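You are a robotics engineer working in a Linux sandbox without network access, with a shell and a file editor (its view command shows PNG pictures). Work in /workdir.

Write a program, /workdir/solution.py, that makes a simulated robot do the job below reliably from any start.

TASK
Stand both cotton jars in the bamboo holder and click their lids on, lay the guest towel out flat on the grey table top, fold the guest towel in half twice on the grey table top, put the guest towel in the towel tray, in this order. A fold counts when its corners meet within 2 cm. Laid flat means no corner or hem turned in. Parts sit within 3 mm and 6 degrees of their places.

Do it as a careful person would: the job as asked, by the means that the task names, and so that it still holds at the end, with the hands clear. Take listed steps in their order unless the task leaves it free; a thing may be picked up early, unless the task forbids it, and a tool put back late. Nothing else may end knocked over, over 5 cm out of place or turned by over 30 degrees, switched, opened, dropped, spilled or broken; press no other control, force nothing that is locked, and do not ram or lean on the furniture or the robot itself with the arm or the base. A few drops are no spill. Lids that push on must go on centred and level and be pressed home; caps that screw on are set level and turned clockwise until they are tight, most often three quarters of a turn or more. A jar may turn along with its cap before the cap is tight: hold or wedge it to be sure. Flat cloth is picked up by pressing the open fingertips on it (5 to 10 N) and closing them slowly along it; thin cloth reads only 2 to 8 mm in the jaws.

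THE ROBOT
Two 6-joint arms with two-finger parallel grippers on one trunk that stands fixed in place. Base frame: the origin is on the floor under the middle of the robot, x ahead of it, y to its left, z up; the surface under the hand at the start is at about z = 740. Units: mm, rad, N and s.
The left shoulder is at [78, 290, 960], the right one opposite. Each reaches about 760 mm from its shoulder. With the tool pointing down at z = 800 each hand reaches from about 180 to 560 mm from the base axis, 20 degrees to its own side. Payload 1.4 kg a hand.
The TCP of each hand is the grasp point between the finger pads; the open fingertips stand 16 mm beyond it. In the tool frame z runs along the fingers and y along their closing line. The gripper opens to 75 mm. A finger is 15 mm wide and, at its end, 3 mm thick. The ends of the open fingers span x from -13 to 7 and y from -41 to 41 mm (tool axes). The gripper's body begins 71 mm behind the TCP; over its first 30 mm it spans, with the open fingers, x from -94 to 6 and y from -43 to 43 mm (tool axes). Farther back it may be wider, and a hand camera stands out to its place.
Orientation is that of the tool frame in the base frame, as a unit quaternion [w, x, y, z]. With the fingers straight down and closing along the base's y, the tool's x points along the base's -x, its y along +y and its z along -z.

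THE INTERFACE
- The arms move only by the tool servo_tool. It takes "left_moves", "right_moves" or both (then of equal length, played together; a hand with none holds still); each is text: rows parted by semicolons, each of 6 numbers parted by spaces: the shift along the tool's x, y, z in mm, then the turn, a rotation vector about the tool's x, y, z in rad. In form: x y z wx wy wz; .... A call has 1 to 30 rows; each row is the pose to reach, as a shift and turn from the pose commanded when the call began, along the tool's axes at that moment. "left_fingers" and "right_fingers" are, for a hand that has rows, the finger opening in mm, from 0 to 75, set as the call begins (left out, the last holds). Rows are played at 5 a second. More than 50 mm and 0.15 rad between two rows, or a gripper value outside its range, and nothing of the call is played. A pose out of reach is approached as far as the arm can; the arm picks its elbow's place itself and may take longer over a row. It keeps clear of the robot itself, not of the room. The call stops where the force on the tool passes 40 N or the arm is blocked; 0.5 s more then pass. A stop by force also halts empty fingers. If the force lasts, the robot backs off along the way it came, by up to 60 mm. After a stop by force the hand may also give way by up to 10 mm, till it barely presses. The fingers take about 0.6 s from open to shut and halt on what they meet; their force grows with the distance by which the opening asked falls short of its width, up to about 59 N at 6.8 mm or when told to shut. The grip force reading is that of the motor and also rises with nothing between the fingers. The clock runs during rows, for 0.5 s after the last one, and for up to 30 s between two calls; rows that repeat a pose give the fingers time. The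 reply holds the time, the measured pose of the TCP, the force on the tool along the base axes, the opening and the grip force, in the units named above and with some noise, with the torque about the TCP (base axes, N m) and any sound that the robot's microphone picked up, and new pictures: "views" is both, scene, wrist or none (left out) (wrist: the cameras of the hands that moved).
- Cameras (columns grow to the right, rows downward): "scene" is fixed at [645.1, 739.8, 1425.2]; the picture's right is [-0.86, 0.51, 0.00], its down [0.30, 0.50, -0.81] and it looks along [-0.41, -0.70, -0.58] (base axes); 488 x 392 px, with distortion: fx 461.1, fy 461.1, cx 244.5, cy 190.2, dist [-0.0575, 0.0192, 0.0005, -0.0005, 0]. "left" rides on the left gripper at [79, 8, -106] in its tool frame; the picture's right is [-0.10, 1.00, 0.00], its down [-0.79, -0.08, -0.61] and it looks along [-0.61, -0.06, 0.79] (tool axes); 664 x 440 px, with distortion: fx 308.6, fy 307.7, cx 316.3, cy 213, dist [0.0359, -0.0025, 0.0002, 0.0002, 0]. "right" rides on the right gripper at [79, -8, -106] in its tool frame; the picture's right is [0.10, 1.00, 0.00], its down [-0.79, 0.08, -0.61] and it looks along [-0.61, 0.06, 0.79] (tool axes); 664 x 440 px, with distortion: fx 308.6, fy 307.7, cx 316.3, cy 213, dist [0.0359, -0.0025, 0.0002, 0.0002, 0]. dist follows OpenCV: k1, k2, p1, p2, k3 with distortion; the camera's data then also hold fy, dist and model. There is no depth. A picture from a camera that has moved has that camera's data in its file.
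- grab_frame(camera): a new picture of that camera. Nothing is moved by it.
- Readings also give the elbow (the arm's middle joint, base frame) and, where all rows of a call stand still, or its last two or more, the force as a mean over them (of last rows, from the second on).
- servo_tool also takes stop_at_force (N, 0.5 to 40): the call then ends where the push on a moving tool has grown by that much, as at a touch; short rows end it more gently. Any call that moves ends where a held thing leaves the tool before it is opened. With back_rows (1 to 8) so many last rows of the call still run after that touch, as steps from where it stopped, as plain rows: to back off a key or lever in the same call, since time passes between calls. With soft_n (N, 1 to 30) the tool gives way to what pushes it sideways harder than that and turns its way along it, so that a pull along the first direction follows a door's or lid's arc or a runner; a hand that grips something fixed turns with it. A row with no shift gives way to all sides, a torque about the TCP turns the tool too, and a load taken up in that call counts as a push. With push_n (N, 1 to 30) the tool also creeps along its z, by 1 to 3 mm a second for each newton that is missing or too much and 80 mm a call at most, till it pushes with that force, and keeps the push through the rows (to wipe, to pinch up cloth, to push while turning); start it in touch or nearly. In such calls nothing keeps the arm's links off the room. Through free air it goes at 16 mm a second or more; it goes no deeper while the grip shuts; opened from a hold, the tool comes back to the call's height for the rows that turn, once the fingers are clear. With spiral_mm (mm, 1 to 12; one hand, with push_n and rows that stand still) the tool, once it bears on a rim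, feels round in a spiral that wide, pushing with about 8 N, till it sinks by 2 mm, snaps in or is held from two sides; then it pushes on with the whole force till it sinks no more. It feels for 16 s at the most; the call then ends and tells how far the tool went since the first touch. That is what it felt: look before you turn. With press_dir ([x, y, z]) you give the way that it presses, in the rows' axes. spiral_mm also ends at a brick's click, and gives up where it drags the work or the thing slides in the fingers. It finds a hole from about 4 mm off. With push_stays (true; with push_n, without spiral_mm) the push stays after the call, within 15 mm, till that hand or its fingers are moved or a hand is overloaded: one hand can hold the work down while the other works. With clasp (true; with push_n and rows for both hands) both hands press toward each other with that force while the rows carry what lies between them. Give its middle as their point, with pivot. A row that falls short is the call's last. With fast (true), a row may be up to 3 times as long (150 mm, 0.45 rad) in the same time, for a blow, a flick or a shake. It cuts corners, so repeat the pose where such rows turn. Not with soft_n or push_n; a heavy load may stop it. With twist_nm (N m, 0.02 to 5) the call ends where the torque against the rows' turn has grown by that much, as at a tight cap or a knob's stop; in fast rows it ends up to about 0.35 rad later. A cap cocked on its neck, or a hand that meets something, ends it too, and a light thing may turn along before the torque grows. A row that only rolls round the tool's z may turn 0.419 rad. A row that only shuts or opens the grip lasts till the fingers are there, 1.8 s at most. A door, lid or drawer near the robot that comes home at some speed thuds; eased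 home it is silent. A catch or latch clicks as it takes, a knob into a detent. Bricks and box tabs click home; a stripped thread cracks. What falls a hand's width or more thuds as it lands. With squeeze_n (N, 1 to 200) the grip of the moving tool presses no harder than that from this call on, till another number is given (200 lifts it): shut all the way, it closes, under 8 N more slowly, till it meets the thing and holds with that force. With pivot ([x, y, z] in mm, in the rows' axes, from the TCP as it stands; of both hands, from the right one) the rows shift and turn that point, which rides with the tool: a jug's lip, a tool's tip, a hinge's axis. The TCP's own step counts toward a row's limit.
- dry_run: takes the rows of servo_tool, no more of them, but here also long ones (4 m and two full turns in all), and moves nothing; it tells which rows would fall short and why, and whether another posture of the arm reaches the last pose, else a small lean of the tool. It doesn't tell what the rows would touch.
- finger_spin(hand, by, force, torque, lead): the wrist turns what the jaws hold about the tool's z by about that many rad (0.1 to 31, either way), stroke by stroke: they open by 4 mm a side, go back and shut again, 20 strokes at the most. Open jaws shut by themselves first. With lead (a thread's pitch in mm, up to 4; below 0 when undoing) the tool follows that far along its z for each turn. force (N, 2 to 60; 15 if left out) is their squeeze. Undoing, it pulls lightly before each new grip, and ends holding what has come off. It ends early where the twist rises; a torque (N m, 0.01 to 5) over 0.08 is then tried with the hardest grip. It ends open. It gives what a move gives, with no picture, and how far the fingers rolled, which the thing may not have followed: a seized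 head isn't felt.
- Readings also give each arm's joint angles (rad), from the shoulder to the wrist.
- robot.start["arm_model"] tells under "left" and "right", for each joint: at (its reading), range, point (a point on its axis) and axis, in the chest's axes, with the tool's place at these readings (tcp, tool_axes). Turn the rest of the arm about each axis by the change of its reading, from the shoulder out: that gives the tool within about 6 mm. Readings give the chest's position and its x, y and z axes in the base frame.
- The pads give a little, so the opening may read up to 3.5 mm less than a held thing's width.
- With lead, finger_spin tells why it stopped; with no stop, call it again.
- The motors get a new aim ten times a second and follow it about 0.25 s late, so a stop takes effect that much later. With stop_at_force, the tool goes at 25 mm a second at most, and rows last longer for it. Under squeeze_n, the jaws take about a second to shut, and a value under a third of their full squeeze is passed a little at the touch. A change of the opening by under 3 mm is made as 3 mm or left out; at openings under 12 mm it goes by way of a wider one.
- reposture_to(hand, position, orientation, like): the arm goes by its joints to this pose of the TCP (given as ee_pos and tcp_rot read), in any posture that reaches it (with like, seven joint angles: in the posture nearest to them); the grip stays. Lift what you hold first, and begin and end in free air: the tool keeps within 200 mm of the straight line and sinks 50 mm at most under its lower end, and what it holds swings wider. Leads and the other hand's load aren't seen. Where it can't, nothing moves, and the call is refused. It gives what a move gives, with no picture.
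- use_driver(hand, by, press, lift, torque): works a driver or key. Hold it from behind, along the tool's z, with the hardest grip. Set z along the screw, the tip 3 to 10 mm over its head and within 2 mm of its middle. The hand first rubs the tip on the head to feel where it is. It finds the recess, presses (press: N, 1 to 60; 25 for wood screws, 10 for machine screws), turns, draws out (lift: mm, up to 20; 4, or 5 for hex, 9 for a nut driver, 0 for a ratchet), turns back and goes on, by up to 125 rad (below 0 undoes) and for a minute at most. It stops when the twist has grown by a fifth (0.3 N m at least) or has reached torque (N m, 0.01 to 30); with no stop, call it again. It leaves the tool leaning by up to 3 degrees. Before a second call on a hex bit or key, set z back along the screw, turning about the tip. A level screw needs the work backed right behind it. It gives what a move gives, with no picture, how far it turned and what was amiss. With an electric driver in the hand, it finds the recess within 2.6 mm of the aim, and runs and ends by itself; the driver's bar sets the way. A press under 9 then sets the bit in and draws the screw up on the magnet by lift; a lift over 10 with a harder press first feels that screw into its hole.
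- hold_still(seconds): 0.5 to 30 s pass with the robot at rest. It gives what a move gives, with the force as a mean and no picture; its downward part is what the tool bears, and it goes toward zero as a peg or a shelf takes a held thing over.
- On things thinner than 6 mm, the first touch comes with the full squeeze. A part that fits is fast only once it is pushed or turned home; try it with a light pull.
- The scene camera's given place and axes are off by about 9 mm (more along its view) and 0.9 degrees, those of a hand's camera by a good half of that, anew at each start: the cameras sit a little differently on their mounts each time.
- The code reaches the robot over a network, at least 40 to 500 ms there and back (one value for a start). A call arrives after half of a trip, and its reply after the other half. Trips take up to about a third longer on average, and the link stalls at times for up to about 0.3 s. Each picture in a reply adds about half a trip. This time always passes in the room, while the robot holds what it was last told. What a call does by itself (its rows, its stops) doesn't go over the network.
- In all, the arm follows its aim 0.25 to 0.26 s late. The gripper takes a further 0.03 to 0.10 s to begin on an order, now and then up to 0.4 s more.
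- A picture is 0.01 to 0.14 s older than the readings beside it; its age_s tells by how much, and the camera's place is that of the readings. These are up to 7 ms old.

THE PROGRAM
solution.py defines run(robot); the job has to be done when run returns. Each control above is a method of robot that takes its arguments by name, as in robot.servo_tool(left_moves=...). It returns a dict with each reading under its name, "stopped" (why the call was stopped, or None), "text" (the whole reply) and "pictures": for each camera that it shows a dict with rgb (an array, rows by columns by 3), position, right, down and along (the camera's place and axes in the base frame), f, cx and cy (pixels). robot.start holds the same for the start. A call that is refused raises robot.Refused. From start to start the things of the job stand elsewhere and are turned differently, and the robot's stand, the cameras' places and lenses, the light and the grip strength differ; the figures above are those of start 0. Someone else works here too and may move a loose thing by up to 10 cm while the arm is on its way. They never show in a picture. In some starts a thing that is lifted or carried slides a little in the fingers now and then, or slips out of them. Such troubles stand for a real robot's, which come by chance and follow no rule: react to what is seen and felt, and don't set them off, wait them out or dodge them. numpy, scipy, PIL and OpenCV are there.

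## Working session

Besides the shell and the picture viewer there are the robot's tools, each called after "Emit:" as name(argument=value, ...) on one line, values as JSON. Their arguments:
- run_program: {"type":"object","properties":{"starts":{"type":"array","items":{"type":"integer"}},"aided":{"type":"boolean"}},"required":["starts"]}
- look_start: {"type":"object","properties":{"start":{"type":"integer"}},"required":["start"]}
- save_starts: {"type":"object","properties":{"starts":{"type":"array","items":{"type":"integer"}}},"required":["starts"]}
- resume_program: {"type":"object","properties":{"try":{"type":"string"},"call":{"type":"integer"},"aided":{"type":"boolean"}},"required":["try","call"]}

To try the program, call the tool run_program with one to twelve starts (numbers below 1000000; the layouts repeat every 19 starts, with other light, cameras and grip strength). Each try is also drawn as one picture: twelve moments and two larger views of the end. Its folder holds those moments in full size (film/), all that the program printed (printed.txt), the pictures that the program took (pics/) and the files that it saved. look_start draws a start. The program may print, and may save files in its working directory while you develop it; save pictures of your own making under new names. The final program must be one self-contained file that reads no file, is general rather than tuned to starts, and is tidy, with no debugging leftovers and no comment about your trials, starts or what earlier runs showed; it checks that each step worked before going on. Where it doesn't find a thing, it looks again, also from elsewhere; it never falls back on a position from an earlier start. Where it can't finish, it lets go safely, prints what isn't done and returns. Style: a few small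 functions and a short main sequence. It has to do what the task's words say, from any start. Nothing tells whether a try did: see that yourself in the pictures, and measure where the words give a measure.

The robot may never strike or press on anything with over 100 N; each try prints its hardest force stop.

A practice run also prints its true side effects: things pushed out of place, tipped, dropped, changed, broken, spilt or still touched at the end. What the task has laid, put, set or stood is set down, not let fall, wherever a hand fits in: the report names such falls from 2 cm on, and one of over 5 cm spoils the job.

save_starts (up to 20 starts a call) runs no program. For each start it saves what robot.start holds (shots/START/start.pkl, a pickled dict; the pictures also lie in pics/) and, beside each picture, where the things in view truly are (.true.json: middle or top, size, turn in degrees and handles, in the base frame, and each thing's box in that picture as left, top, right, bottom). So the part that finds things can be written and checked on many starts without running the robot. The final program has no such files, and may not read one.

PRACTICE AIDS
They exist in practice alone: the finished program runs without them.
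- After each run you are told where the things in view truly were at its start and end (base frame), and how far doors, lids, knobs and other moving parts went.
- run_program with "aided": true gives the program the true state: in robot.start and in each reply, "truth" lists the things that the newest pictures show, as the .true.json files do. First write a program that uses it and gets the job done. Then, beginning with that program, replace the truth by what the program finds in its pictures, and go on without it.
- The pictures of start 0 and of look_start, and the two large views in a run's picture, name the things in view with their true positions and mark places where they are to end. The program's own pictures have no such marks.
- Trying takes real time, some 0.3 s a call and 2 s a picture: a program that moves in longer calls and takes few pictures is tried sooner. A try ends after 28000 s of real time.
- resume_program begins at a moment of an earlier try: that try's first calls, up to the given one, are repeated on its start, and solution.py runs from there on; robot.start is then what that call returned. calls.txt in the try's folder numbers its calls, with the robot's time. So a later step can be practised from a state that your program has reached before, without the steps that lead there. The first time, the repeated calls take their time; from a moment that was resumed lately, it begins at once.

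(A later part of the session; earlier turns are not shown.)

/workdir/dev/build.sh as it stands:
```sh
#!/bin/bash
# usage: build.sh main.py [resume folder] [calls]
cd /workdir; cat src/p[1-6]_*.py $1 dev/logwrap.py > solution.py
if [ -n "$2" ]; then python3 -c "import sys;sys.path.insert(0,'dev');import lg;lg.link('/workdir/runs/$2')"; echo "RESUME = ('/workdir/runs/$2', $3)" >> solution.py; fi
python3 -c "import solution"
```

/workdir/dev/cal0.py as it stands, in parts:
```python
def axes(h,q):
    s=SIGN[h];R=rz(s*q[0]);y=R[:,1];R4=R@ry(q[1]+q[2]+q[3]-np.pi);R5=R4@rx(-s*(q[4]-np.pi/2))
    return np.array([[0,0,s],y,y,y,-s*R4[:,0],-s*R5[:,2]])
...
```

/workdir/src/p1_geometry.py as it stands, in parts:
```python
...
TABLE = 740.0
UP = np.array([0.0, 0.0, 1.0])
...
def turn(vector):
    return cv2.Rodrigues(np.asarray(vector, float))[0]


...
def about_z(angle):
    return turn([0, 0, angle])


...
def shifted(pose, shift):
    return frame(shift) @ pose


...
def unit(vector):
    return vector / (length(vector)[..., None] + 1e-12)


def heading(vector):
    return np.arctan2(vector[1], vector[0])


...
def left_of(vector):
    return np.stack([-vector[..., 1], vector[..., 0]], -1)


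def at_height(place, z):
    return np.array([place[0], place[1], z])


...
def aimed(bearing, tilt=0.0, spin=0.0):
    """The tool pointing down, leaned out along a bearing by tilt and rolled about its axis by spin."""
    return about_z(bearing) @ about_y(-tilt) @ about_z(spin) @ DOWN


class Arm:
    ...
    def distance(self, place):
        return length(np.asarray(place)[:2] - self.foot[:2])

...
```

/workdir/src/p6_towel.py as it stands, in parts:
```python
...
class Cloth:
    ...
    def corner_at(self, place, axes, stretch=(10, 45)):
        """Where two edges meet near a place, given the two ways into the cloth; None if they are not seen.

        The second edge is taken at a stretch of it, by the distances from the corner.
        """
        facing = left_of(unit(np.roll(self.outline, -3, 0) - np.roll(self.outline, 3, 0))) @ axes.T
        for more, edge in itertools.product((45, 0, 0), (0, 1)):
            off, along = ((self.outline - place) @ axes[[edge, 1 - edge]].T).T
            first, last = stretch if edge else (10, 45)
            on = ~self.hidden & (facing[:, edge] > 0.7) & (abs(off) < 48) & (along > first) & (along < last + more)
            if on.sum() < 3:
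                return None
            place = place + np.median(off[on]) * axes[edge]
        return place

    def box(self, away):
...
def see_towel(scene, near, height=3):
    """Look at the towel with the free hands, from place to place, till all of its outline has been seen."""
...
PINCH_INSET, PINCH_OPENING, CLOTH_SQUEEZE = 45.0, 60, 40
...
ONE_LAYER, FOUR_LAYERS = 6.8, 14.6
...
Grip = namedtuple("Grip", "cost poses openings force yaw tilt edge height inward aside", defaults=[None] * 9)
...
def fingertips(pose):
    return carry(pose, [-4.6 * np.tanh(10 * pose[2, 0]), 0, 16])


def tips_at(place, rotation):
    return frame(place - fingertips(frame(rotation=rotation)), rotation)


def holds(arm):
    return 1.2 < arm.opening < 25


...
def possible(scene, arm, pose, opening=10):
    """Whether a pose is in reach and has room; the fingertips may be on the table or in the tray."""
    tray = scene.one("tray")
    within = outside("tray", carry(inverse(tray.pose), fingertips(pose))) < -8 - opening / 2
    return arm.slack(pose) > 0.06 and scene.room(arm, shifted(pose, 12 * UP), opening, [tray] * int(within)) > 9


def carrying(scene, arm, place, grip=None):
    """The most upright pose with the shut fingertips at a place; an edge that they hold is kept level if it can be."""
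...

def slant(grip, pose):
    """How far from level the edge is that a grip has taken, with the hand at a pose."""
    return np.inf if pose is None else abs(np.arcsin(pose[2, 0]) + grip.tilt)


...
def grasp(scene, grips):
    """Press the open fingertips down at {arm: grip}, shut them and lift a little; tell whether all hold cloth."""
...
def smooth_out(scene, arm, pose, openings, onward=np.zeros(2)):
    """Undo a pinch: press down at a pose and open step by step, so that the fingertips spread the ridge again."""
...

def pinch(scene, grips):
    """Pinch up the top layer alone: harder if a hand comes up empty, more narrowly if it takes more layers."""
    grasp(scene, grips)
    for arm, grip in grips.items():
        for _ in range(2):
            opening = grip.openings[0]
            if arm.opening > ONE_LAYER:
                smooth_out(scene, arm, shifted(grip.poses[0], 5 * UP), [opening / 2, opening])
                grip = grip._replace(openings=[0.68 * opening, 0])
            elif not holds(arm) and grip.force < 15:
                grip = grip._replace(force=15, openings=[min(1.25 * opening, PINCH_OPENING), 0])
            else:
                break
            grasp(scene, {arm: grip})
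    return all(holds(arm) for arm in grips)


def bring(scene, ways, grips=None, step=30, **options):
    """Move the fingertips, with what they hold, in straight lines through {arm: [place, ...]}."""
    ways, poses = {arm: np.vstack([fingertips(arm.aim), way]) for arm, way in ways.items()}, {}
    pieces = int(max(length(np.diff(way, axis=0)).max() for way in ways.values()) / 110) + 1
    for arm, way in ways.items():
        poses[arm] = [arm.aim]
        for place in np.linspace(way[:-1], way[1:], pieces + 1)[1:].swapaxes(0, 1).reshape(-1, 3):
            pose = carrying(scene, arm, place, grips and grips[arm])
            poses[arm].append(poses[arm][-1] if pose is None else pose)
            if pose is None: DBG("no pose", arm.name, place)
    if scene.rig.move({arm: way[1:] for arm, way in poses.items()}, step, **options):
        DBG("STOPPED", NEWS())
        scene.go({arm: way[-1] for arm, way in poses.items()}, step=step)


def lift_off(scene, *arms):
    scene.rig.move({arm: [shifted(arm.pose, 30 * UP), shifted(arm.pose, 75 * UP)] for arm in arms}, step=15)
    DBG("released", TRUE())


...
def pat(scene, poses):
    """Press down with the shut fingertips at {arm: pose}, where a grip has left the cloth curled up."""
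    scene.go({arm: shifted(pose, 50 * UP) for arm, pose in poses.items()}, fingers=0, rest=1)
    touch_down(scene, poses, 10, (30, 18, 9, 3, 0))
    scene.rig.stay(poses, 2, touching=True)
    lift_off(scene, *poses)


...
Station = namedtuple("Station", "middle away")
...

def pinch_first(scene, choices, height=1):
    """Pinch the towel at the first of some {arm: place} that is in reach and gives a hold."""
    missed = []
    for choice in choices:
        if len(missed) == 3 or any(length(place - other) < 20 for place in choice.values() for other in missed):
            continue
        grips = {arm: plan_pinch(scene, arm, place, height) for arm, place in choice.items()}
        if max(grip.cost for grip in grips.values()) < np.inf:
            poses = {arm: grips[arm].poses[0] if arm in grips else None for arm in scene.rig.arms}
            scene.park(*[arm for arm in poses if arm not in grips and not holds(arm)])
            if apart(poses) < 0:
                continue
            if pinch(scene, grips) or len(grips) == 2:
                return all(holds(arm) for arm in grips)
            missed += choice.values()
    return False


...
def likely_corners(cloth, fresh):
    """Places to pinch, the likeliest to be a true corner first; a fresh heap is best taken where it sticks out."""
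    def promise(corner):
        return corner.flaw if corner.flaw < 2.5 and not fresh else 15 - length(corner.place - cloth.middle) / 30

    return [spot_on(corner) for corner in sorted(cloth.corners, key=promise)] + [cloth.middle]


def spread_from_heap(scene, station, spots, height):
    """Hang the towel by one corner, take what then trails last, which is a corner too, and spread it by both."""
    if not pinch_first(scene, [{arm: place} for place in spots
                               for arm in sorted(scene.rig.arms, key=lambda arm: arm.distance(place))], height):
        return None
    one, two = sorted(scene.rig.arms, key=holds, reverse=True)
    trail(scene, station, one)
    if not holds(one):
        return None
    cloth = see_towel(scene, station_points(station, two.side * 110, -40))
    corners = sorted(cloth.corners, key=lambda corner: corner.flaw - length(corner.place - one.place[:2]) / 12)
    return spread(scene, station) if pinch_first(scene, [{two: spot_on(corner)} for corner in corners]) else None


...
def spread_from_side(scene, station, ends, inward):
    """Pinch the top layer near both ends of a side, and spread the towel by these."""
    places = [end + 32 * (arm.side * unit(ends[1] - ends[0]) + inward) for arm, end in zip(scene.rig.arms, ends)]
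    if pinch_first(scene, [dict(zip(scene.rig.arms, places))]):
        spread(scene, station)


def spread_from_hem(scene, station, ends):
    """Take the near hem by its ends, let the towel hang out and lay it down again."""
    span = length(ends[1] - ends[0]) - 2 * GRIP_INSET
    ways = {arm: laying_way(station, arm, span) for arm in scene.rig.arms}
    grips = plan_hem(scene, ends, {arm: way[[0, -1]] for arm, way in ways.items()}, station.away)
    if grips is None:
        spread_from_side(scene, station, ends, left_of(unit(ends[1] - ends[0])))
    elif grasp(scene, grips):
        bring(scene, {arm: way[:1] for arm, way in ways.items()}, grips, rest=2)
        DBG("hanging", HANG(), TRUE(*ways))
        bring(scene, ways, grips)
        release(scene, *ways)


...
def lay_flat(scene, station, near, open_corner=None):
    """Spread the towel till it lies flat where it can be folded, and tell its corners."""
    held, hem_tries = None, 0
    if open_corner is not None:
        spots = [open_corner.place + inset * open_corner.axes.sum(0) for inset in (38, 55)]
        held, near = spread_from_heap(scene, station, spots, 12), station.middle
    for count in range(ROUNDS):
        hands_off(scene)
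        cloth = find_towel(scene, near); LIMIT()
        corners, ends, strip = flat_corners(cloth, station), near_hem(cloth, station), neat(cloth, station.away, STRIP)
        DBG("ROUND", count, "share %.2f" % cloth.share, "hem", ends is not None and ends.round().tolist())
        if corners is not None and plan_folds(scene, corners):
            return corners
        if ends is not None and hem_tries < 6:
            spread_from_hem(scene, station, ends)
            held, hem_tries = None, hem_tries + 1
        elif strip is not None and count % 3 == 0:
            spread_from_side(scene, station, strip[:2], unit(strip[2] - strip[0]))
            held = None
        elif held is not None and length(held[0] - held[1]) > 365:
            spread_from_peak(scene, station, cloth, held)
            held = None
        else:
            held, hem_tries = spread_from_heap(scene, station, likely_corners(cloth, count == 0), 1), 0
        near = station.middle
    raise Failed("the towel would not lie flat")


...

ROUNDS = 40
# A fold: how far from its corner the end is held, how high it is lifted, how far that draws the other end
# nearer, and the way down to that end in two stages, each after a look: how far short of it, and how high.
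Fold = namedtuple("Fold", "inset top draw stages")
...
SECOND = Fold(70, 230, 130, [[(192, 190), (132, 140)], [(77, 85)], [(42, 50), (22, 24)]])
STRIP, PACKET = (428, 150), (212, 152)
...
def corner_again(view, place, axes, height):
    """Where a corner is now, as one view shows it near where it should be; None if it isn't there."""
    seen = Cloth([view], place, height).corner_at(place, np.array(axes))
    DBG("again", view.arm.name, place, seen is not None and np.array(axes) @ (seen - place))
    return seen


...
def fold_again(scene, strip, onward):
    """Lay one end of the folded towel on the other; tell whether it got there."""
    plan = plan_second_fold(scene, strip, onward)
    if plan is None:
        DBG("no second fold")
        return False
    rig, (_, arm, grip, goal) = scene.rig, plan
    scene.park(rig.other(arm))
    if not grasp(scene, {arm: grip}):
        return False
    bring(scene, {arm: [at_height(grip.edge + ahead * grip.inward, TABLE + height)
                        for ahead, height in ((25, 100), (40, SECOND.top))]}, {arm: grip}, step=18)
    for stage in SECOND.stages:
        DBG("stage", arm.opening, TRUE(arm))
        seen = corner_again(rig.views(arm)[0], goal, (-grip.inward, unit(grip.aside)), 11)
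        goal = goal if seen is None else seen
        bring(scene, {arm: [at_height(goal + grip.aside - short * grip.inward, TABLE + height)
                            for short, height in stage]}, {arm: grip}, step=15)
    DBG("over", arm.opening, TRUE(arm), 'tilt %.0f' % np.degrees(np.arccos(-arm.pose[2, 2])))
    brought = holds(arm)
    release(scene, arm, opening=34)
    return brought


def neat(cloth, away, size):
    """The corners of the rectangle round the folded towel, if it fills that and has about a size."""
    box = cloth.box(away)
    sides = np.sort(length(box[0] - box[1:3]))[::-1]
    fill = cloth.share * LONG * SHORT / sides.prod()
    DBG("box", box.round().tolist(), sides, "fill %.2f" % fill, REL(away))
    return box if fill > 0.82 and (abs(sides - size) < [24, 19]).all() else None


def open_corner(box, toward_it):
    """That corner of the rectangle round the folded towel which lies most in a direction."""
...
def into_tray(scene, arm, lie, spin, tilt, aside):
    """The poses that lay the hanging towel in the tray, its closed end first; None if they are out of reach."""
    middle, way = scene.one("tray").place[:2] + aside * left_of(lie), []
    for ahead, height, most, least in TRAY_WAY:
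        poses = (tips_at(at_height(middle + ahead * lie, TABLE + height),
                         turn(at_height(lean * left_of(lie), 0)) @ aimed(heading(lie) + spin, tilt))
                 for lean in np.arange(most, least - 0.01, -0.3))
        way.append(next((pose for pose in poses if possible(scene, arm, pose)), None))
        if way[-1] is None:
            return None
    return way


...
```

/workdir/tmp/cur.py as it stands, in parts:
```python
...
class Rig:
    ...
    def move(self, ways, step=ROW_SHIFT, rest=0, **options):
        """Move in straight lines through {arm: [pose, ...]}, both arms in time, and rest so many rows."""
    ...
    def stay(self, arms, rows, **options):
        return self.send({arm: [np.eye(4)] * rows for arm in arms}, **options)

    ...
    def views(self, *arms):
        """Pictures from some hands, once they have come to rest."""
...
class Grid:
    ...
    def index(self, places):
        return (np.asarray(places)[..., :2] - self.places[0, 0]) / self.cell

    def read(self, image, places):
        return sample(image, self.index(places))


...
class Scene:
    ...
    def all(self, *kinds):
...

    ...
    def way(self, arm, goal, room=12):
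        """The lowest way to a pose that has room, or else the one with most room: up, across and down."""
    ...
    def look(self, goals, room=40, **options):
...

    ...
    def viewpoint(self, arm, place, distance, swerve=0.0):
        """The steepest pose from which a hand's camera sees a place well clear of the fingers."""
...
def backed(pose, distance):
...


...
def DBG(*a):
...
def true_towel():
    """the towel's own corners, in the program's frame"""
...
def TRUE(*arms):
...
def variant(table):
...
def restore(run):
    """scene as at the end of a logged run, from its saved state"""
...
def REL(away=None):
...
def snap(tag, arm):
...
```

```bash
cd /workdir; cat runs/071_start28/err.txt; cut -c1-185 runs/071_start28/dbg.txt | grep -v -E "seen|released|CLOSE"
```

```text
[6] JAM 2 stopped in row 1 (right hand): the held thing left the tool; the comma
[9] lifted right tilt 0 rest 2 op 15.6 [[489,-128,748],[488,-132,753],[490,-138,756],[486,-140,762]] 0.21 r[439,-118,768]
[10] hanging 15.2 REL [[0,0,193],[0,-4,197],[2,-10,200],[-4,-14,204]] short 4 7 long 6 15 diag 10 11 open 0.11
[14] down 12.0 REL [[0,0,9],[-2,3,14],[-2,9,20],[-3,4,31]] short 4 5 long 6 5 diag 9 1 open 0.21
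[20] TRAY
[22] beyond -27.2
[22] CORNER [549.1, -364.0] [[-0.998, 0.059], [-0.059, -0.998]]
[25] box [[549.0, -364.0], [540.0, -519.0], [330.0, -351.0], [321.0, -506.0]] [219.3 154.8] fill 0.91 REL [[0,0,9],[4,2,14],[6,9,19],[9,15,25]] short 4 7 long 7 17 diag 11 14 open 0.24
[25] good True
[30] lifted right tilt 0 rest 6 op 8.4 [[515,-361,751],[513,-401,765],[517,-399,761],[519,-393,761]] 0.24 r[507,-401,775]
[40] lifted right tilt 0 rest 6 op 9.2 [[525,-372,750],[509,-384,766],[522,-402,774],[526,-400,773]] 0.24 r[509,-401,778]
[50] lifted right tilt 0 rest 6 op 12.4 [[526,-386,750],[510,-384,758],[525,-404,772],[527,-401,772]] 0.24 r[509,-402,776]
[52] trailed 12.4 [[311,80,748],[320,86,743],[424,-265,779],[425,-263,783]] 0.36 r[407,-270,785]
[59] lifted left tilt 0 rest 3 op 8.8 [[311,74,754],[318,82,757],[424,-262,778],[425,-261,782]] 0.32 l[342,48,762]
[69] lifted left tilt 0 rest 4 op 6.8 [[309,69,756],[322,87,755],[424,-263,777],[425,-261,782]] 0.34 l[342,49,763]
[73] taut 375.4 [6.8, 12.8] [[209,136,1041],[223,157,1033],[253,-237,1056],[253,-236,1060]] 0.29 l[236,129,1053] r[234,-246,1054]
[78] box [[634.0, 177.0], [660.0, -250.0], [505.0, 169.0], [531.0, -258.0]] [427.6 129.7] fill 0.71 REL [[0,0,3],[4,30,3],[11,-368,30],[-5,-391,21]] short 30 28 long 398 391 diag 368 42
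[78] ROUND 0 share 0.33 hem False
[80] box [[644.0, 168.0], [660.0, -251.0], [514.0, 163.0], [529.0, -255.0]] [419.1 130.5] fill 0.74 REL [[0,0,3],[4,30,3],[11,-368,30],[-5,-391,21]] short 30 28 long 398 391 diag 368 42
[80] ROUND 1 share 0.34 hem False
[86] lifted left tilt 18 rest 3 op 9.2 [[534,133,778],[534,149,764],[543,-223,777],[523,-243,762]] 0.32 l[569,127,762]
[96] lifted left tilt 18 rest 3 op 7.2 [[542,130,758],[543,160,744],[542,-223,776],[522,-244,761]] 0.33 l[569,128,764]
[106] lifted left tilt 18 rest 3 op 0.0 [[540,147,744],[549,182,743],[542,-221,777],[522,-243,760]] 0.35 l[570,129,763]
[111] lifted left tilt 24 rest 9 op 10.0 [[551,158,761],[554,176,763],[539,-216,778],[518,-237,761]] 0.33 l[611,125,768]
[121] lifted left tilt 24 rest 6 op 8.0 [[535,148,764],[552,171,760],[538,-217,776],[517,-238,759]] 0.34 l[607,126,763]
[131] lifted left tilt 24 rest 7 op 4.0 [[538,155,743],[565,181,743],[538,-217,776],[517,-238,759]] 0.35 l[609,129,762]
[133] trailed 3.6 [[438,128,749],[379,212,802],[399,-39,743],[416,-140,744]] 0.32 l[406,161,855]
[140] lifted right tilt 0 rest 5 op 6.8 [[435,131,749],[378,212,802],[405,-47,743],[429,-156,743]] 0.3 r[427,-149,763]
[144] taut 377.4 [4.0, 6.8] [[241,59,878],[226,167,988],[204,-175,895],[295,-244,1035]] 0.24 l[235,131,1053] r[232,-246,1053]
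[149] box [[609.0, 186.0], [646.0, -257.0], [397.0, 169.0], [433.0, -274.0]] [444.4 213. ] fill 0.64 REL [[-77,-104,7],[0,0,3],[-96,-355,8],[130,-432,3]] short 129 238 long 368 388 diag
[149] ROUND 2 share 0.51 hem False
[149] peak [ 421.  -177.2] 1.7 shows 0.032
[149] peak [440.1  74.1] 2.6 shows 0.022
[154] lifted left tilt 18 rest 3 op 7.6 right tilt 0 rest 1 op 4.8 [[446,86,748],[529,172,743],[447,-178,792],[659,-233,743]] 0.46 l[575,115,765] r[467,-177,763]
[164] lifted left tilt 18 rest 3 op 6.0 [[442,87,747],[528,174,743],[447,-177,792],[660,-233,743]] 0.47 l[578,114,765]
[167] taut 333.6 [6.0, 4.8] [[201,161,930],[196,132,1006],[206,-229,1076],[295,-223,838]] 0.22 l[237,107,1053] r[230,-226,1053]
[172] box [[635.0, 175.0], [635.0, -253.0], [409.0, 175.0], [409.0, -253.0]] [427.9 226. ] fill 0.80 REL [[67,408,6],[88,365,8],[160,-20,11],[0,0,3]] short 48 161 long 391 413 diag 437 
[172] ROUND 3 share 0.65 hem [[454.0, 113.0], [409.0, -233.0]]
[174] aim left False corner [453.7 113.1]
[174] aim right [ 3.8 -2.5] corner [ 408.7 -233. ]
[176] box [[635.0, 173.0], [635.0, -251.0], [409.0, 173.0], [409.0, -251.0]] [423.8 225.9] fill 0.80 REL [[67,408,6],[88,365,8],[160,-20,11],[0,0,3]] short 48 161 long 391 413 diag 437 
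[176] ROUND 4 share 0.64 hem [[453.0, 114.0], [409.0, -231.0]]
[178] aim left False corner [453.5 114.3]
[178] aim right [ 0.2 -1.9] corner [ 409. -231.]
[180] box [[635.0, 173.0], [635.0, -251.0], [409.0, 173.0], [409.0, -251.0]] [423.7 225.5] fill 0.80 REL [[67,408,6],[88,365,8],[160,-20,11],[0,0,3]] short 48 161 long 391 413 diag 437 
[180] ROUND 5 share 0.64 hem [[454.0, 116.0], [409.0, -231.0]]
[182] aim left False corner [453.9 115.8]
[182] aim right [ 2.1 -2.2] corner [ 409. -231.]
[184] box [[633.0, 175.0], [633.0, -251.0], [409.0, 175.0], [409.0, -251.0]] [425.9 224. ] fill 0.80 REL [[67,408,6],[88,365,8],[160,-20,11],[0,0,3]] short 48 161 long 391 413 diag 437 
[184] ROUND 6 share 0.64 hem [[453.0, 114.0], [409.0, -231.0]]
[186] aim left False corner [453.4 114.3]
[186] aim right [ 1.2 -2.2] corner [ 409. -231.]
[188] box [[628.0, 175.0], [633.0, -250.0], [403.0, 172.0], [409.0, -253.0]] [425.2 224.3] fill 0.80 REL [[67,408,6],[88,365,8],[160,-20,11],[0,0,3]] short 48 161 long 391 413 diag 437 
[188] ROUND 7 share 0.64 hem [[449.0, 101.0], [409.0, -231.0]]
[190] aim left False corner [448.8 101.5]
[190] aim right [-0. -2.] corner [ 409. -231.]
[192] box [[633.0, 173.0], [633.0, -251.0], [407.0, 173.0], [407.0, -251.0]] [424.1 225.7] fill 0.80 REL [[67,408,6],[88,365,8],[160,-20,11],[0,0,3]] short 48 161 long 391 413 diag 437 
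[192] ROUND 8 share 0.64 hem [[452.0, 109.0], [409.0, -231.0]]
[194] aim left False corner [451.6 108.8]
[194] aim right [ 1.4 -2.1] corner [ 408.7 -231. ]
[196] box [[635.0, 173.0], [635.0, -251.0], [409.0, 173.0], [409.0, -251.0]] [423.9 225.5] fill 0.80 REL [[67,408,6],[88,365,8],[160,-20,11],[0,0,3]] short 48 161 long 391 413 diag 437 
[196] ROUND 9 share 0.64 hem [[454.0, 118.0], [409.0, -231.0]]
[202] lifted right tilt 0 rest 2 op 4.0 [[458,163,746],[487,128,748],[561,-252,752],[404,-212,748]] 0.58 r[439,-198,763]
[204] trailed 3.6 [[259,65,746],[478,145,775],[390,-197,743],[366,-279,773]] 0.59 r[405,-268,785]
[213] lifted left tilt 0 rest 0 op 5.2 [[254,62,747],[463,122,797],[392,-198,743],[365,-279,771]] 0.6 l[481,104,764]
[218] taut 464.9 [5.2, 3.6] [[203,35,902],[219,199,1079],[292,-121,912],[203,-292,1027]] 0.32 l[238,176,1056] r[231,-289,1053]
[223] box [[605.0, 220.0], [822.0, -162.0], [360.0, 80.0], [577.0, -302.0]] [439.1 282.2] fill 0.72 REL [[-133,155,6],[91,325,4],[0,0,3],[69,-192,3]] short 281 204 long 337 402 diag 204
[223] ROUND 10 share 0.74 hem [[378.0, 47.0], [580.0, -301.0]]
[228] lifted left tilt 0 rest 1 op 4.4 right tilt 18 rest 1 op 6.4 [[388,63,764],[595,207,744],[511,-114,749],[577,-258,756]] 0.67 l[424,35,762] r[593,-261,766]
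[231] taut 350.2 [4.4, 6.4] [[211,142,1040],[268,150,819],[268,-246,843],[224,-244,1051]] 0.26 l[236,116,1053] r[239,-234,1055]
[236] box [[615.0, 149.0], [601.0, -274.0], [363.0, 158.0], [349.0, -266.0]] [423.4 252.1] fill 0.90 REL [[195,-7,13],[0,0,3],[14,-416,12],[176,-408,3]] short 195 162 long 416 401 diag 
[236] ROUND 11 share 0.80 hem [[366.0, 157.0], [382.0, -264.0]]
[238] aim left [ 3.9 -3.2] corner [366. 157.]
[238] aim right [ 5.1 -3. ] corner [ 381.9 -263.9]
[242] lifted left tilt 5 rest 1 op 2.4 right tilt 5 rest 2 op 2.4 [[558,153,753],[381,160,765],[394,-258,766],[540,-251,743]] 0.73 l[380,144,764] r[395,-253,765]
[243] hanging lengths [278, 288] [[234,158,773],[230,155,1051],[225,-256,1055],[254,-252,768]] 0.15 l[229,142,1052] r[227,-255,1053]
[248] sides [406.3 423.6 297.  299. ] share 1.02 [[585.0, 147.0], [589.0, -259.0], [288.0, 156.0], [290.0, -268.0]]
[248] box [[583.0, 158.0], [587.0, -264.0], [278.0, 155.0], [283.0, -267.0]] [422.1 304.7] fill 0.94 REL [[0,0,3],[293,-4,7],[294,-416,6],[1,-417,3]] short 293 293 long 412 417 diag 510
[248] ROUND 12 share 1.02 hem [[288.0, 156.0], [290.0, -268.0]]
[250] aim left [ 4.2 -0.1] corner [287.7 155.7]
[250] aim right [4.9 0.6] corner [ 289.9 -267.9]
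[254] lifted left tilt 5 rest 2 op 2.4 right tilt 5 rest 3 op 2.4 [[307,156,767],[581,154,747],[581,-260,745],[306,-261,767]] 0.95 l[306,140,766] r[308,-253,766]
[255] stage [[293,160,904],[484,157,747],[488,-256,745],[292,-261,906]] 0.67 l[291,143,903] r[293,-255,904]
[256] again left [484.6 149.8] [-2.3  2.2]
[256] again right [ 488.8 -262.3] [ 3.  -1.4]
[257] stage [[438,158,805],[484,157,747],[487,-256,745],[445,-242,803]] 0.53 l[437,143,803] r[446,-235,801]
[258] again left [482.3 152.1] [-2.5  0.5]
[258] again right [ 490.2 -259.2] [0.5 3.3]
[259] over [[470,165,758],[487,158,744],[490,-257,743],[474,-239,760]] 0.52 l[469,150,756] r[475,-232,758]
[266] FOLD1
[268] box [[485.0, 175.0], [494.0, -255.0], [330.0, 171.0], [339.0, -258.0]] [429.8 155.4] fill 0.91 REL [[-5,416,12],[-2,414,6],[0,0,3],[0,16,17]] short 4 16 long 414 400 diag 416 398 
[271] aim right [ 4.6 -3.9] corner [ 494.3 -255.1]
[277] lifted right tilt 7 rest 1 op 5.6 [[483,157,752],[486,154,746],[460,-247,761],[472,-240,767]] 0.48 r[420,-222,766]
[278] stage 5.6 [[494,50,751],[496,47,746],[470,-235,970],[479,-230,976]] 0.33 r[422,-214,966]
[279] again right [488.1  44.6] [ 3.8 -7.3]
[280] stage 5.6 [[494,50,751],[496,47,746],[472,-113,888],[479,-108,892]] 0.27 r[428,-90,882]
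[281] again right [495.4  41. ] [0.2 0.9]
[282] stage 5.6 [[493,50,751],[496,47,746],[469,-60,832],[477,-54,837]] 0.27 r[425,-36,827]
[283] again right [494.5  40.7] [-0.5  0.5]
[284] over 5.6 [[493,52,752],[496,50,747],[465,-12,775],[472,-4,782]] 0.26 r[422,13,763] tilt 5
[286] FOLD2
[288] CORNER [491.0, 57.4] [[0.115, -0.993], [-0.993, -0.115]]
[291] box [[491.0, 57.0], [516.0, -157.0], [337.0, 40.0], [362.0, -175.0]] [216.  155.3] fill 0.93 REL [[-3,2,8],[0,0,3],[-16,-10,28],[-8,12,11]] short 4 23 long 19 11 diag 18 14 open 0
[291] good Truecat: runs/071_start28/err.txt: No such file or directory
```

```bash
cd /workdir; python3 - <<'E'
p='src/p6_towel.py'; s=open(p).read()
def sub(a,b,count=1):
    global s
    assert s.count(a)>=1,a
    s=s.replace(a,b,count)
def between(start,end,new):
    global s
    i=s.index(start); j=s.index(end,i)
    s=s[:i]+new+s[j:]
sub('''            if on.sum() < 3:
                return None
            place = place + np.median(off[on]) * axes[edge]
        return place
''','''            if on.sum() >= 3:
                place = place + np.median(off[on]) * axes[edge]
        return place if on.sum() >= 3 else None
''')
sub('''given the two ways into the cloth; None if they are not seen.

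        The second edge is taken at a stretch of it, by the distances from the corner.''','''given the two ways into the cloth.

        The second edge is taken at a stretch of it, by the distances from the corner; None if that is not seen.''')
between('def pinch(scene','def bring(','''def pinch(scene, grips, most):
    """Pinch up cloth: harder if a hand comes up empty; lightly and a little aside if it reads more than it should."""
    grasp(scene, grips)
    for arm, grip in grips.items():
        if arm.opening > most:
            smooth_out(scene, arm, shifted(grip.poses[0], 5 * UP), (30, PINCH_OPENING))
            turned = tips_at(fingertips(grip.poses[0]) + 3 * UP, grip.poses[0][:3, :3] @ about_z(np.pi / 2 * arm.side))
            pose = turned if possible(scene, arm, turned, 45) else grip.poses[0]
            grasp(scene, {arm: Grip(0, [pose, pose], [45, 0], 5)})
        if not holds(arm):
            grasp(scene, {arm: grip._replace(force=15)})
    return all(holds(arm) for arm in grips)


''')
sub('lightly and a little aside if','lightly and crosswise if')
sub('def pinch_first(scene, choices, height=1):','def pinch_first(scene, choices, height=1, most=ONE_LAYER):')
sub('if pinch(scene, grips) or','if pinch(scene, grips, most) or')
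sub('def spread_from_heap(scene, station, spots, height):','def spread_from_heap(scene, station, spots, **options):')
sub('arm.distance(place))], height):','arm.distance(place))], **options):')
sub('spread_from_heap(scene, station, spots, 12), station.middle','spread_from_heap(scene, station, spots, height=12, most=11), station.middle')
sub('likely_corners(cloth, count == 0), 1), 0','likely_corners(cloth, count == 0)), 0')
sub('''    if grips is None:
        spread_from_side(scene, station, ends, left_of(unit(ends[1] - ends[0])))
    elif grasp(scene, grips):
''','''    if grips is None or not (grasp(scene, grips) or any(holds(arm) for arm in grips)):
        spread_from_side(scene, station, ends, left_of(unit(ends[1] - ends[0])))
    elif all(holds(arm) for arm in grips):
''')
sub('''def slant(grip, pose):''','''def leaned(scene, arm, pose, back, angles, opening=10):
    """A pose turned about its fingertips, so that they point against a direction, by the first angle that is possible."""
    poses = (tips_at(fingertips(pose), turn(at_height(angle * left_of(back), 0)) @ pose[:3, :3]) for angle in angles)
    return next((pose for pose in poses if possible(scene, arm, pose, opening)), None)


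def slant(grip, pose):''')
sub('''        poses = (tips_at(at_height(middle + ahead * lie, TABLE + height),
                         turn(at_height(lean * left_of(lie), 0)) @ aimed(heading(lie) + spin, tilt))
                 for lean in np.arange(most, least - 0.01, -0.3))
        way.append(next((pose for pose in poses if possible(scene, arm, pose)), None))
''','''        pose = tips_at(at_height(middle + ahead * lie, TABLE + height), aimed(heading(lie) + spin, tilt))
        way.append(leaned(scene, arm, pose, lie, np.arange(most, least - 0.01, -0.3)))
''')
between('''    for stage in SECOND.stages:''','''def neat(''','''    for stage in SECOND.stages:
        DBG("stage", arm.opening, TRUE(arm))
        seen = corner_again(rig.views(arm)[0], goal, (-grip.inward, unit(grip.aside)), 11)
        goal = goal if seen is None else seen
        places = [at_height(goal + grip.aside - short * grip.inward, TABLE + height) for short, height in stage]
        if stage is not SECOND.stages[-1]:
            bring(scene, {arm: places}, {arm: grip}, step=15)
    poses = [carrying(scene, arm, place, grip) for place in places]
    poses = [leaned(scene, arm, pose, grip.inward, np.linspace(most, 0, 4), 0) for pose, most in zip(poses, (LEAN2 / 2, LEAN2)) if pose is not None]
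    rig.move({arm: poses}, step=12, rest=1)
    DBG("over", arm.opening, TRUE(arm), 'lean %.0f' % np.degrees(np.arccos(-arm.pose[2, 2])))
    brought = holds(arm)
    rig.stay([arm], 3, fingers=28)
    rig.move({arm: [shifted(backed(arm.aim, back), at_height(0.4 * back * grip.inward, 0)) for back in (15, 35)]}, step=10)
    lift_off(scene, arm)
    DBG("FOLD2a", REL())
    if PAT2:
        pat(scene, {arm: carrying(scene, arm, at_height(goal + 18 * (unit(grip.aside) - grip.inward), TABLE + 14), grip)})
    return brought


''')
sub('ROUNDS = 40\n','ROUNDS = 40\nLEAN2, PAT2 = 0.7, True\n')
open(p,'w').write(s)
E
grep -n "def backed" -A3 src/*.py
cat > dev/e38.py <<'E'
def run(robot):
    rig, scene = restore('052_start28'); globals().update(variant(VARIANTS))
    station = Station(np.array([445., -55]), np.array([1., 0]))
    T = true_towel()[0]; goals = {}
    for arm in rig.arms:
        two = T[np.argsort(-arm.side * T[:, 1])[:2]]; top = two[two[:, 2].argmax()]
        goals[arm] = carrying(scene, arm, at_height(top[:2] + [-10, -arm.side * 10], TABLE + 6))
    pat(scene, goals)
    strip = neat(see_towel(scene, np.array([420., -70]), 8), station.away, STRIP)
    fold_again(scene, strip, np.array([0, -1.]))
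    scene.look({rig.arms[1]: scene.viewpoint(rig.arms[1], np.array([440, -130, 750.]), 260)}, room=60, fingers=75); snap('e', rig.arms[1])
    DBG('END', REL())
VARIANTS = [dict(LEAN2=0.7), dict(LEAN2=0.0)]
E
rm -rf tmp/queue; mkdir tmp/queue; dev/build.sh dev/e38.py
```

```text
src/p5_jars.py:30:def backed(pose, distance):
src/p5_jars.py-31-    return pose @ frame([0, 0, -distance])
src/p5_jars.py-32-
src/p5_jars.py-33-
```

Emit:
resume_program(try="052_start28", call=127, aided=true)

```text
start 28: the program ran to its end; ended at 354 s after 35 calls; force stops 0; side effects: none; picture: runs/072_start28/film.png
truly, at the start (base frame, mm): bamboo holder middle [525.0, 292.0, 750.0], turned -91.0 degrees; cotton bud jar middle [339.0, 170.0, 775.0], turned 154.0 degrees; cotton pad jar middle [630.0, 260.0, 775.0], turned 59.0 degrees; bamboo lid middle [412.0, 359.0, 754.0], turned -68.0 degrees; bamboo lid middle [436.0, 237.0, 754.0], turned -45.0 degrees; guest towel middle [453.0, -78.0, 759.0], its own corners [[406.0, -113.0, 743.0], [519.0, -169.0, 743.0], [523.0, 89.0, 743.0], [333.0, -101.0, 762.0]], 35% lying open; grey table top top [588.0, -50.0, 740.0], turned -90.0 degrees; tray top [438.0, -425.0, 746.0], turned -90.0 degrees
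truly, at the end (base frame, mm): bamboo holder middle [525.0, 291.0, 750.0], turned -91.0 degrees; cotton bud jar middle [526.0, 333.0, 783.0], turned -177.0 degrees; cotton pad jar middle [523.0, 247.0, 783.0], turned 56.0 degrees; bamboo lid middle [523.0, 247.0, 826.0], turned -84.0 degrees; bamboo lid middle [526.0, 333.0, 826.0], turned -31.0 degrees; guest towel middle [418.0, -56.0, 753.0], its own corners [[489.0, -150.0, 745.0], [488.0, -153.0, 751.0], [477.0, -165.0, 751.0], [475.0, -159.0, 765.0]], 27% lying open; grey table top top [588.0, -50.0, 740.0], turned -90.0 degrees; towel tray middle [438.0, -425.0, 752.0], turned -90.0 degrees
variant 0 {'LEAN2': 0.7}
calls 36 clock None real 154
```

Emit:
resume_program(try="052_start28", call=127, aided=true)

```text
start 28: the program ran to its end; ended at 352 s after 34 calls; force stops 0; side effects: none; picture: runs/073_start28/film.png
truly, at the start (base frame, mm): bamboo holder middle [525.0, 292.0, 750.0], turned -91.0 degrees; cotton bud jar middle [339.0, 170.0, 775.0], turned 154.0 degrees; cotton pad jar middle [630.0, 260.0, 775.0], turned 59.0 degrees; bamboo lid middle [412.0, 359.0, 754.0], turned -68.0 degrees; bamboo lid middle [436.0, 237.0, 754.0], turned -45.0 degrees; guest towel middle [453.0, -78.0, 759.0], its own corners [[406.0, -113.0, 743.0], [519.0, -169.0, 743.0], [523.0, 89.0, 743.0], [333.0, -101.0, 762.0]], 35% lying open; grey table top top [588.0, -50.0, 740.0], turned -90.0 degrees; tray top [438.0, -425.0, 746.0], turned -90.0 degrees
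truly, at the end (base frame, mm): bamboo holder middle [525.0, 291.0, 750.0], turned -91.0 degrees; cotton bud jar middle [526.0, 333.0, 783.0], turned -177.0 degrees; cotton pad jar middle [523.0, 247.0, 783.0], turned 56.0 degrees; bamboo lid middle [523.0, 247.0, 826.0], turned -84.0 degrees; bamboo lid middle [526.0, 333.0, 826.0], turned -31.0 degrees; guest towel middle [419.0, -55.0, 753.0], its own corners [[486.0, -152.0, 745.0], [485.0, -156.0, 751.0], [476.0, -166.0, 752.0], [473.0, -159.0, 768.0]], 27% lying open; grey table top top [588.0, -50.0, 740.0], turned -90.0 degrees; towel tray middle [438.0, -425.0, 752.0], turned -90.0 degrees
variant 1 {'LEAN2': 0.0}
calls 35 clock None real 146
```

```bash
cd /workdir; for r in 072 073; do cat runs/${r}_start28/err.txt; cut -c1-165 runs/${r}_start28/dbg.txt | grep -v -E "seen|released|CLOSE|stage"; done
```

```text
[0] variant {'LEAN2': 0.7}
[7] box [[496.0, 136.0], [496.0, -308.0], [337.0, 136.0], [337.0, -308.0]] [443.6 159.5] fill 0.86 REL [[5,-410,6],[4,-413,13],[5,-15,14],[0,0,4]] short 3 16 long 39
[10] aim left [ 2. 10.] corner [496. 136.]
[14] JAM 2 stopped in row 1 (left hand): the held thing left the tool; the comman
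[17] lifted left tilt 9 rest 1 op 5.2 [[491,-275,746],[489,-278,753],[484,101,791],[462,124,750]] 0.48 l[423,93,765]
[19] again left [ 496.  -177.6] [28. 14.]
[21] again left [ 482.  -149.6] [-2.  -0.4]
[23] again left [ 482.4 -151.6] [-0.  -3.2]
[24] over 5.2 [[485,-151,746],[483,-154,753],[471,-127,791],[456,-95,765]] 0.26 l[415,-125,764] lean 17
[27] FOLD2a REL [[0,0,5],[-1,-3,11],[-12,-15,11],[-15,-9,22]] short 3 7 long 16 17 diag 19 15 open 0.27
[35] END REL [[0,0,5],[-1,-3,11],[-12,-15,11],[-14,-9,25]] short 3 6 long 16 17 diag 19 14 open 0.27
[0] variant {'LEAN2': 0.0}
[7] box [[496.0, 136.0], [496.0, -306.0], [336.0, 136.0], [336.0, -306.0]] [441.8 159.5] fill 0.86 REL [[5,-410,7],[4,-413,14],[6,-15,14],[0,0,4]] short 3 16 long 39
[10] aim left [ 2. 10.] corner [496.  135.8]
[16] lifted left tilt 9 rest 0 op 4.8 [[491,-275,746],[489,-278,754],[484,103,794],[468,123,761]] 0.48 l[423,93,767]
[18] again left [ 496. -176.] [26.5 16. ]
[20] again left [ 480.  -149.5] [-1.  0.]
[22] again left [ 480.  -150.5] [-0.3 -1.9]
[23] over 4.8 [[482,-153,747],[480,-157,754],[468,-125,792],[456,-97,765]] 0.25 l[412,-123,763] lean 17
[26] FOLD2a REL [[0,0,5],[-1,-3,10],[-11,-13,12],[-14,-7,24]] short 3 7 long 14 16 diag 17 14 open 0.27
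[34] END REL [[0,0,5],[-1,-4,11],[-10,-14,12],[-13,-7,28]] short 4 8 long 13 15 diag 17 12 open 0.27cat: runs/072_start28/err.txt: No such file or directory
cat: runs/073_start28/err.txt: No such file or directory
```

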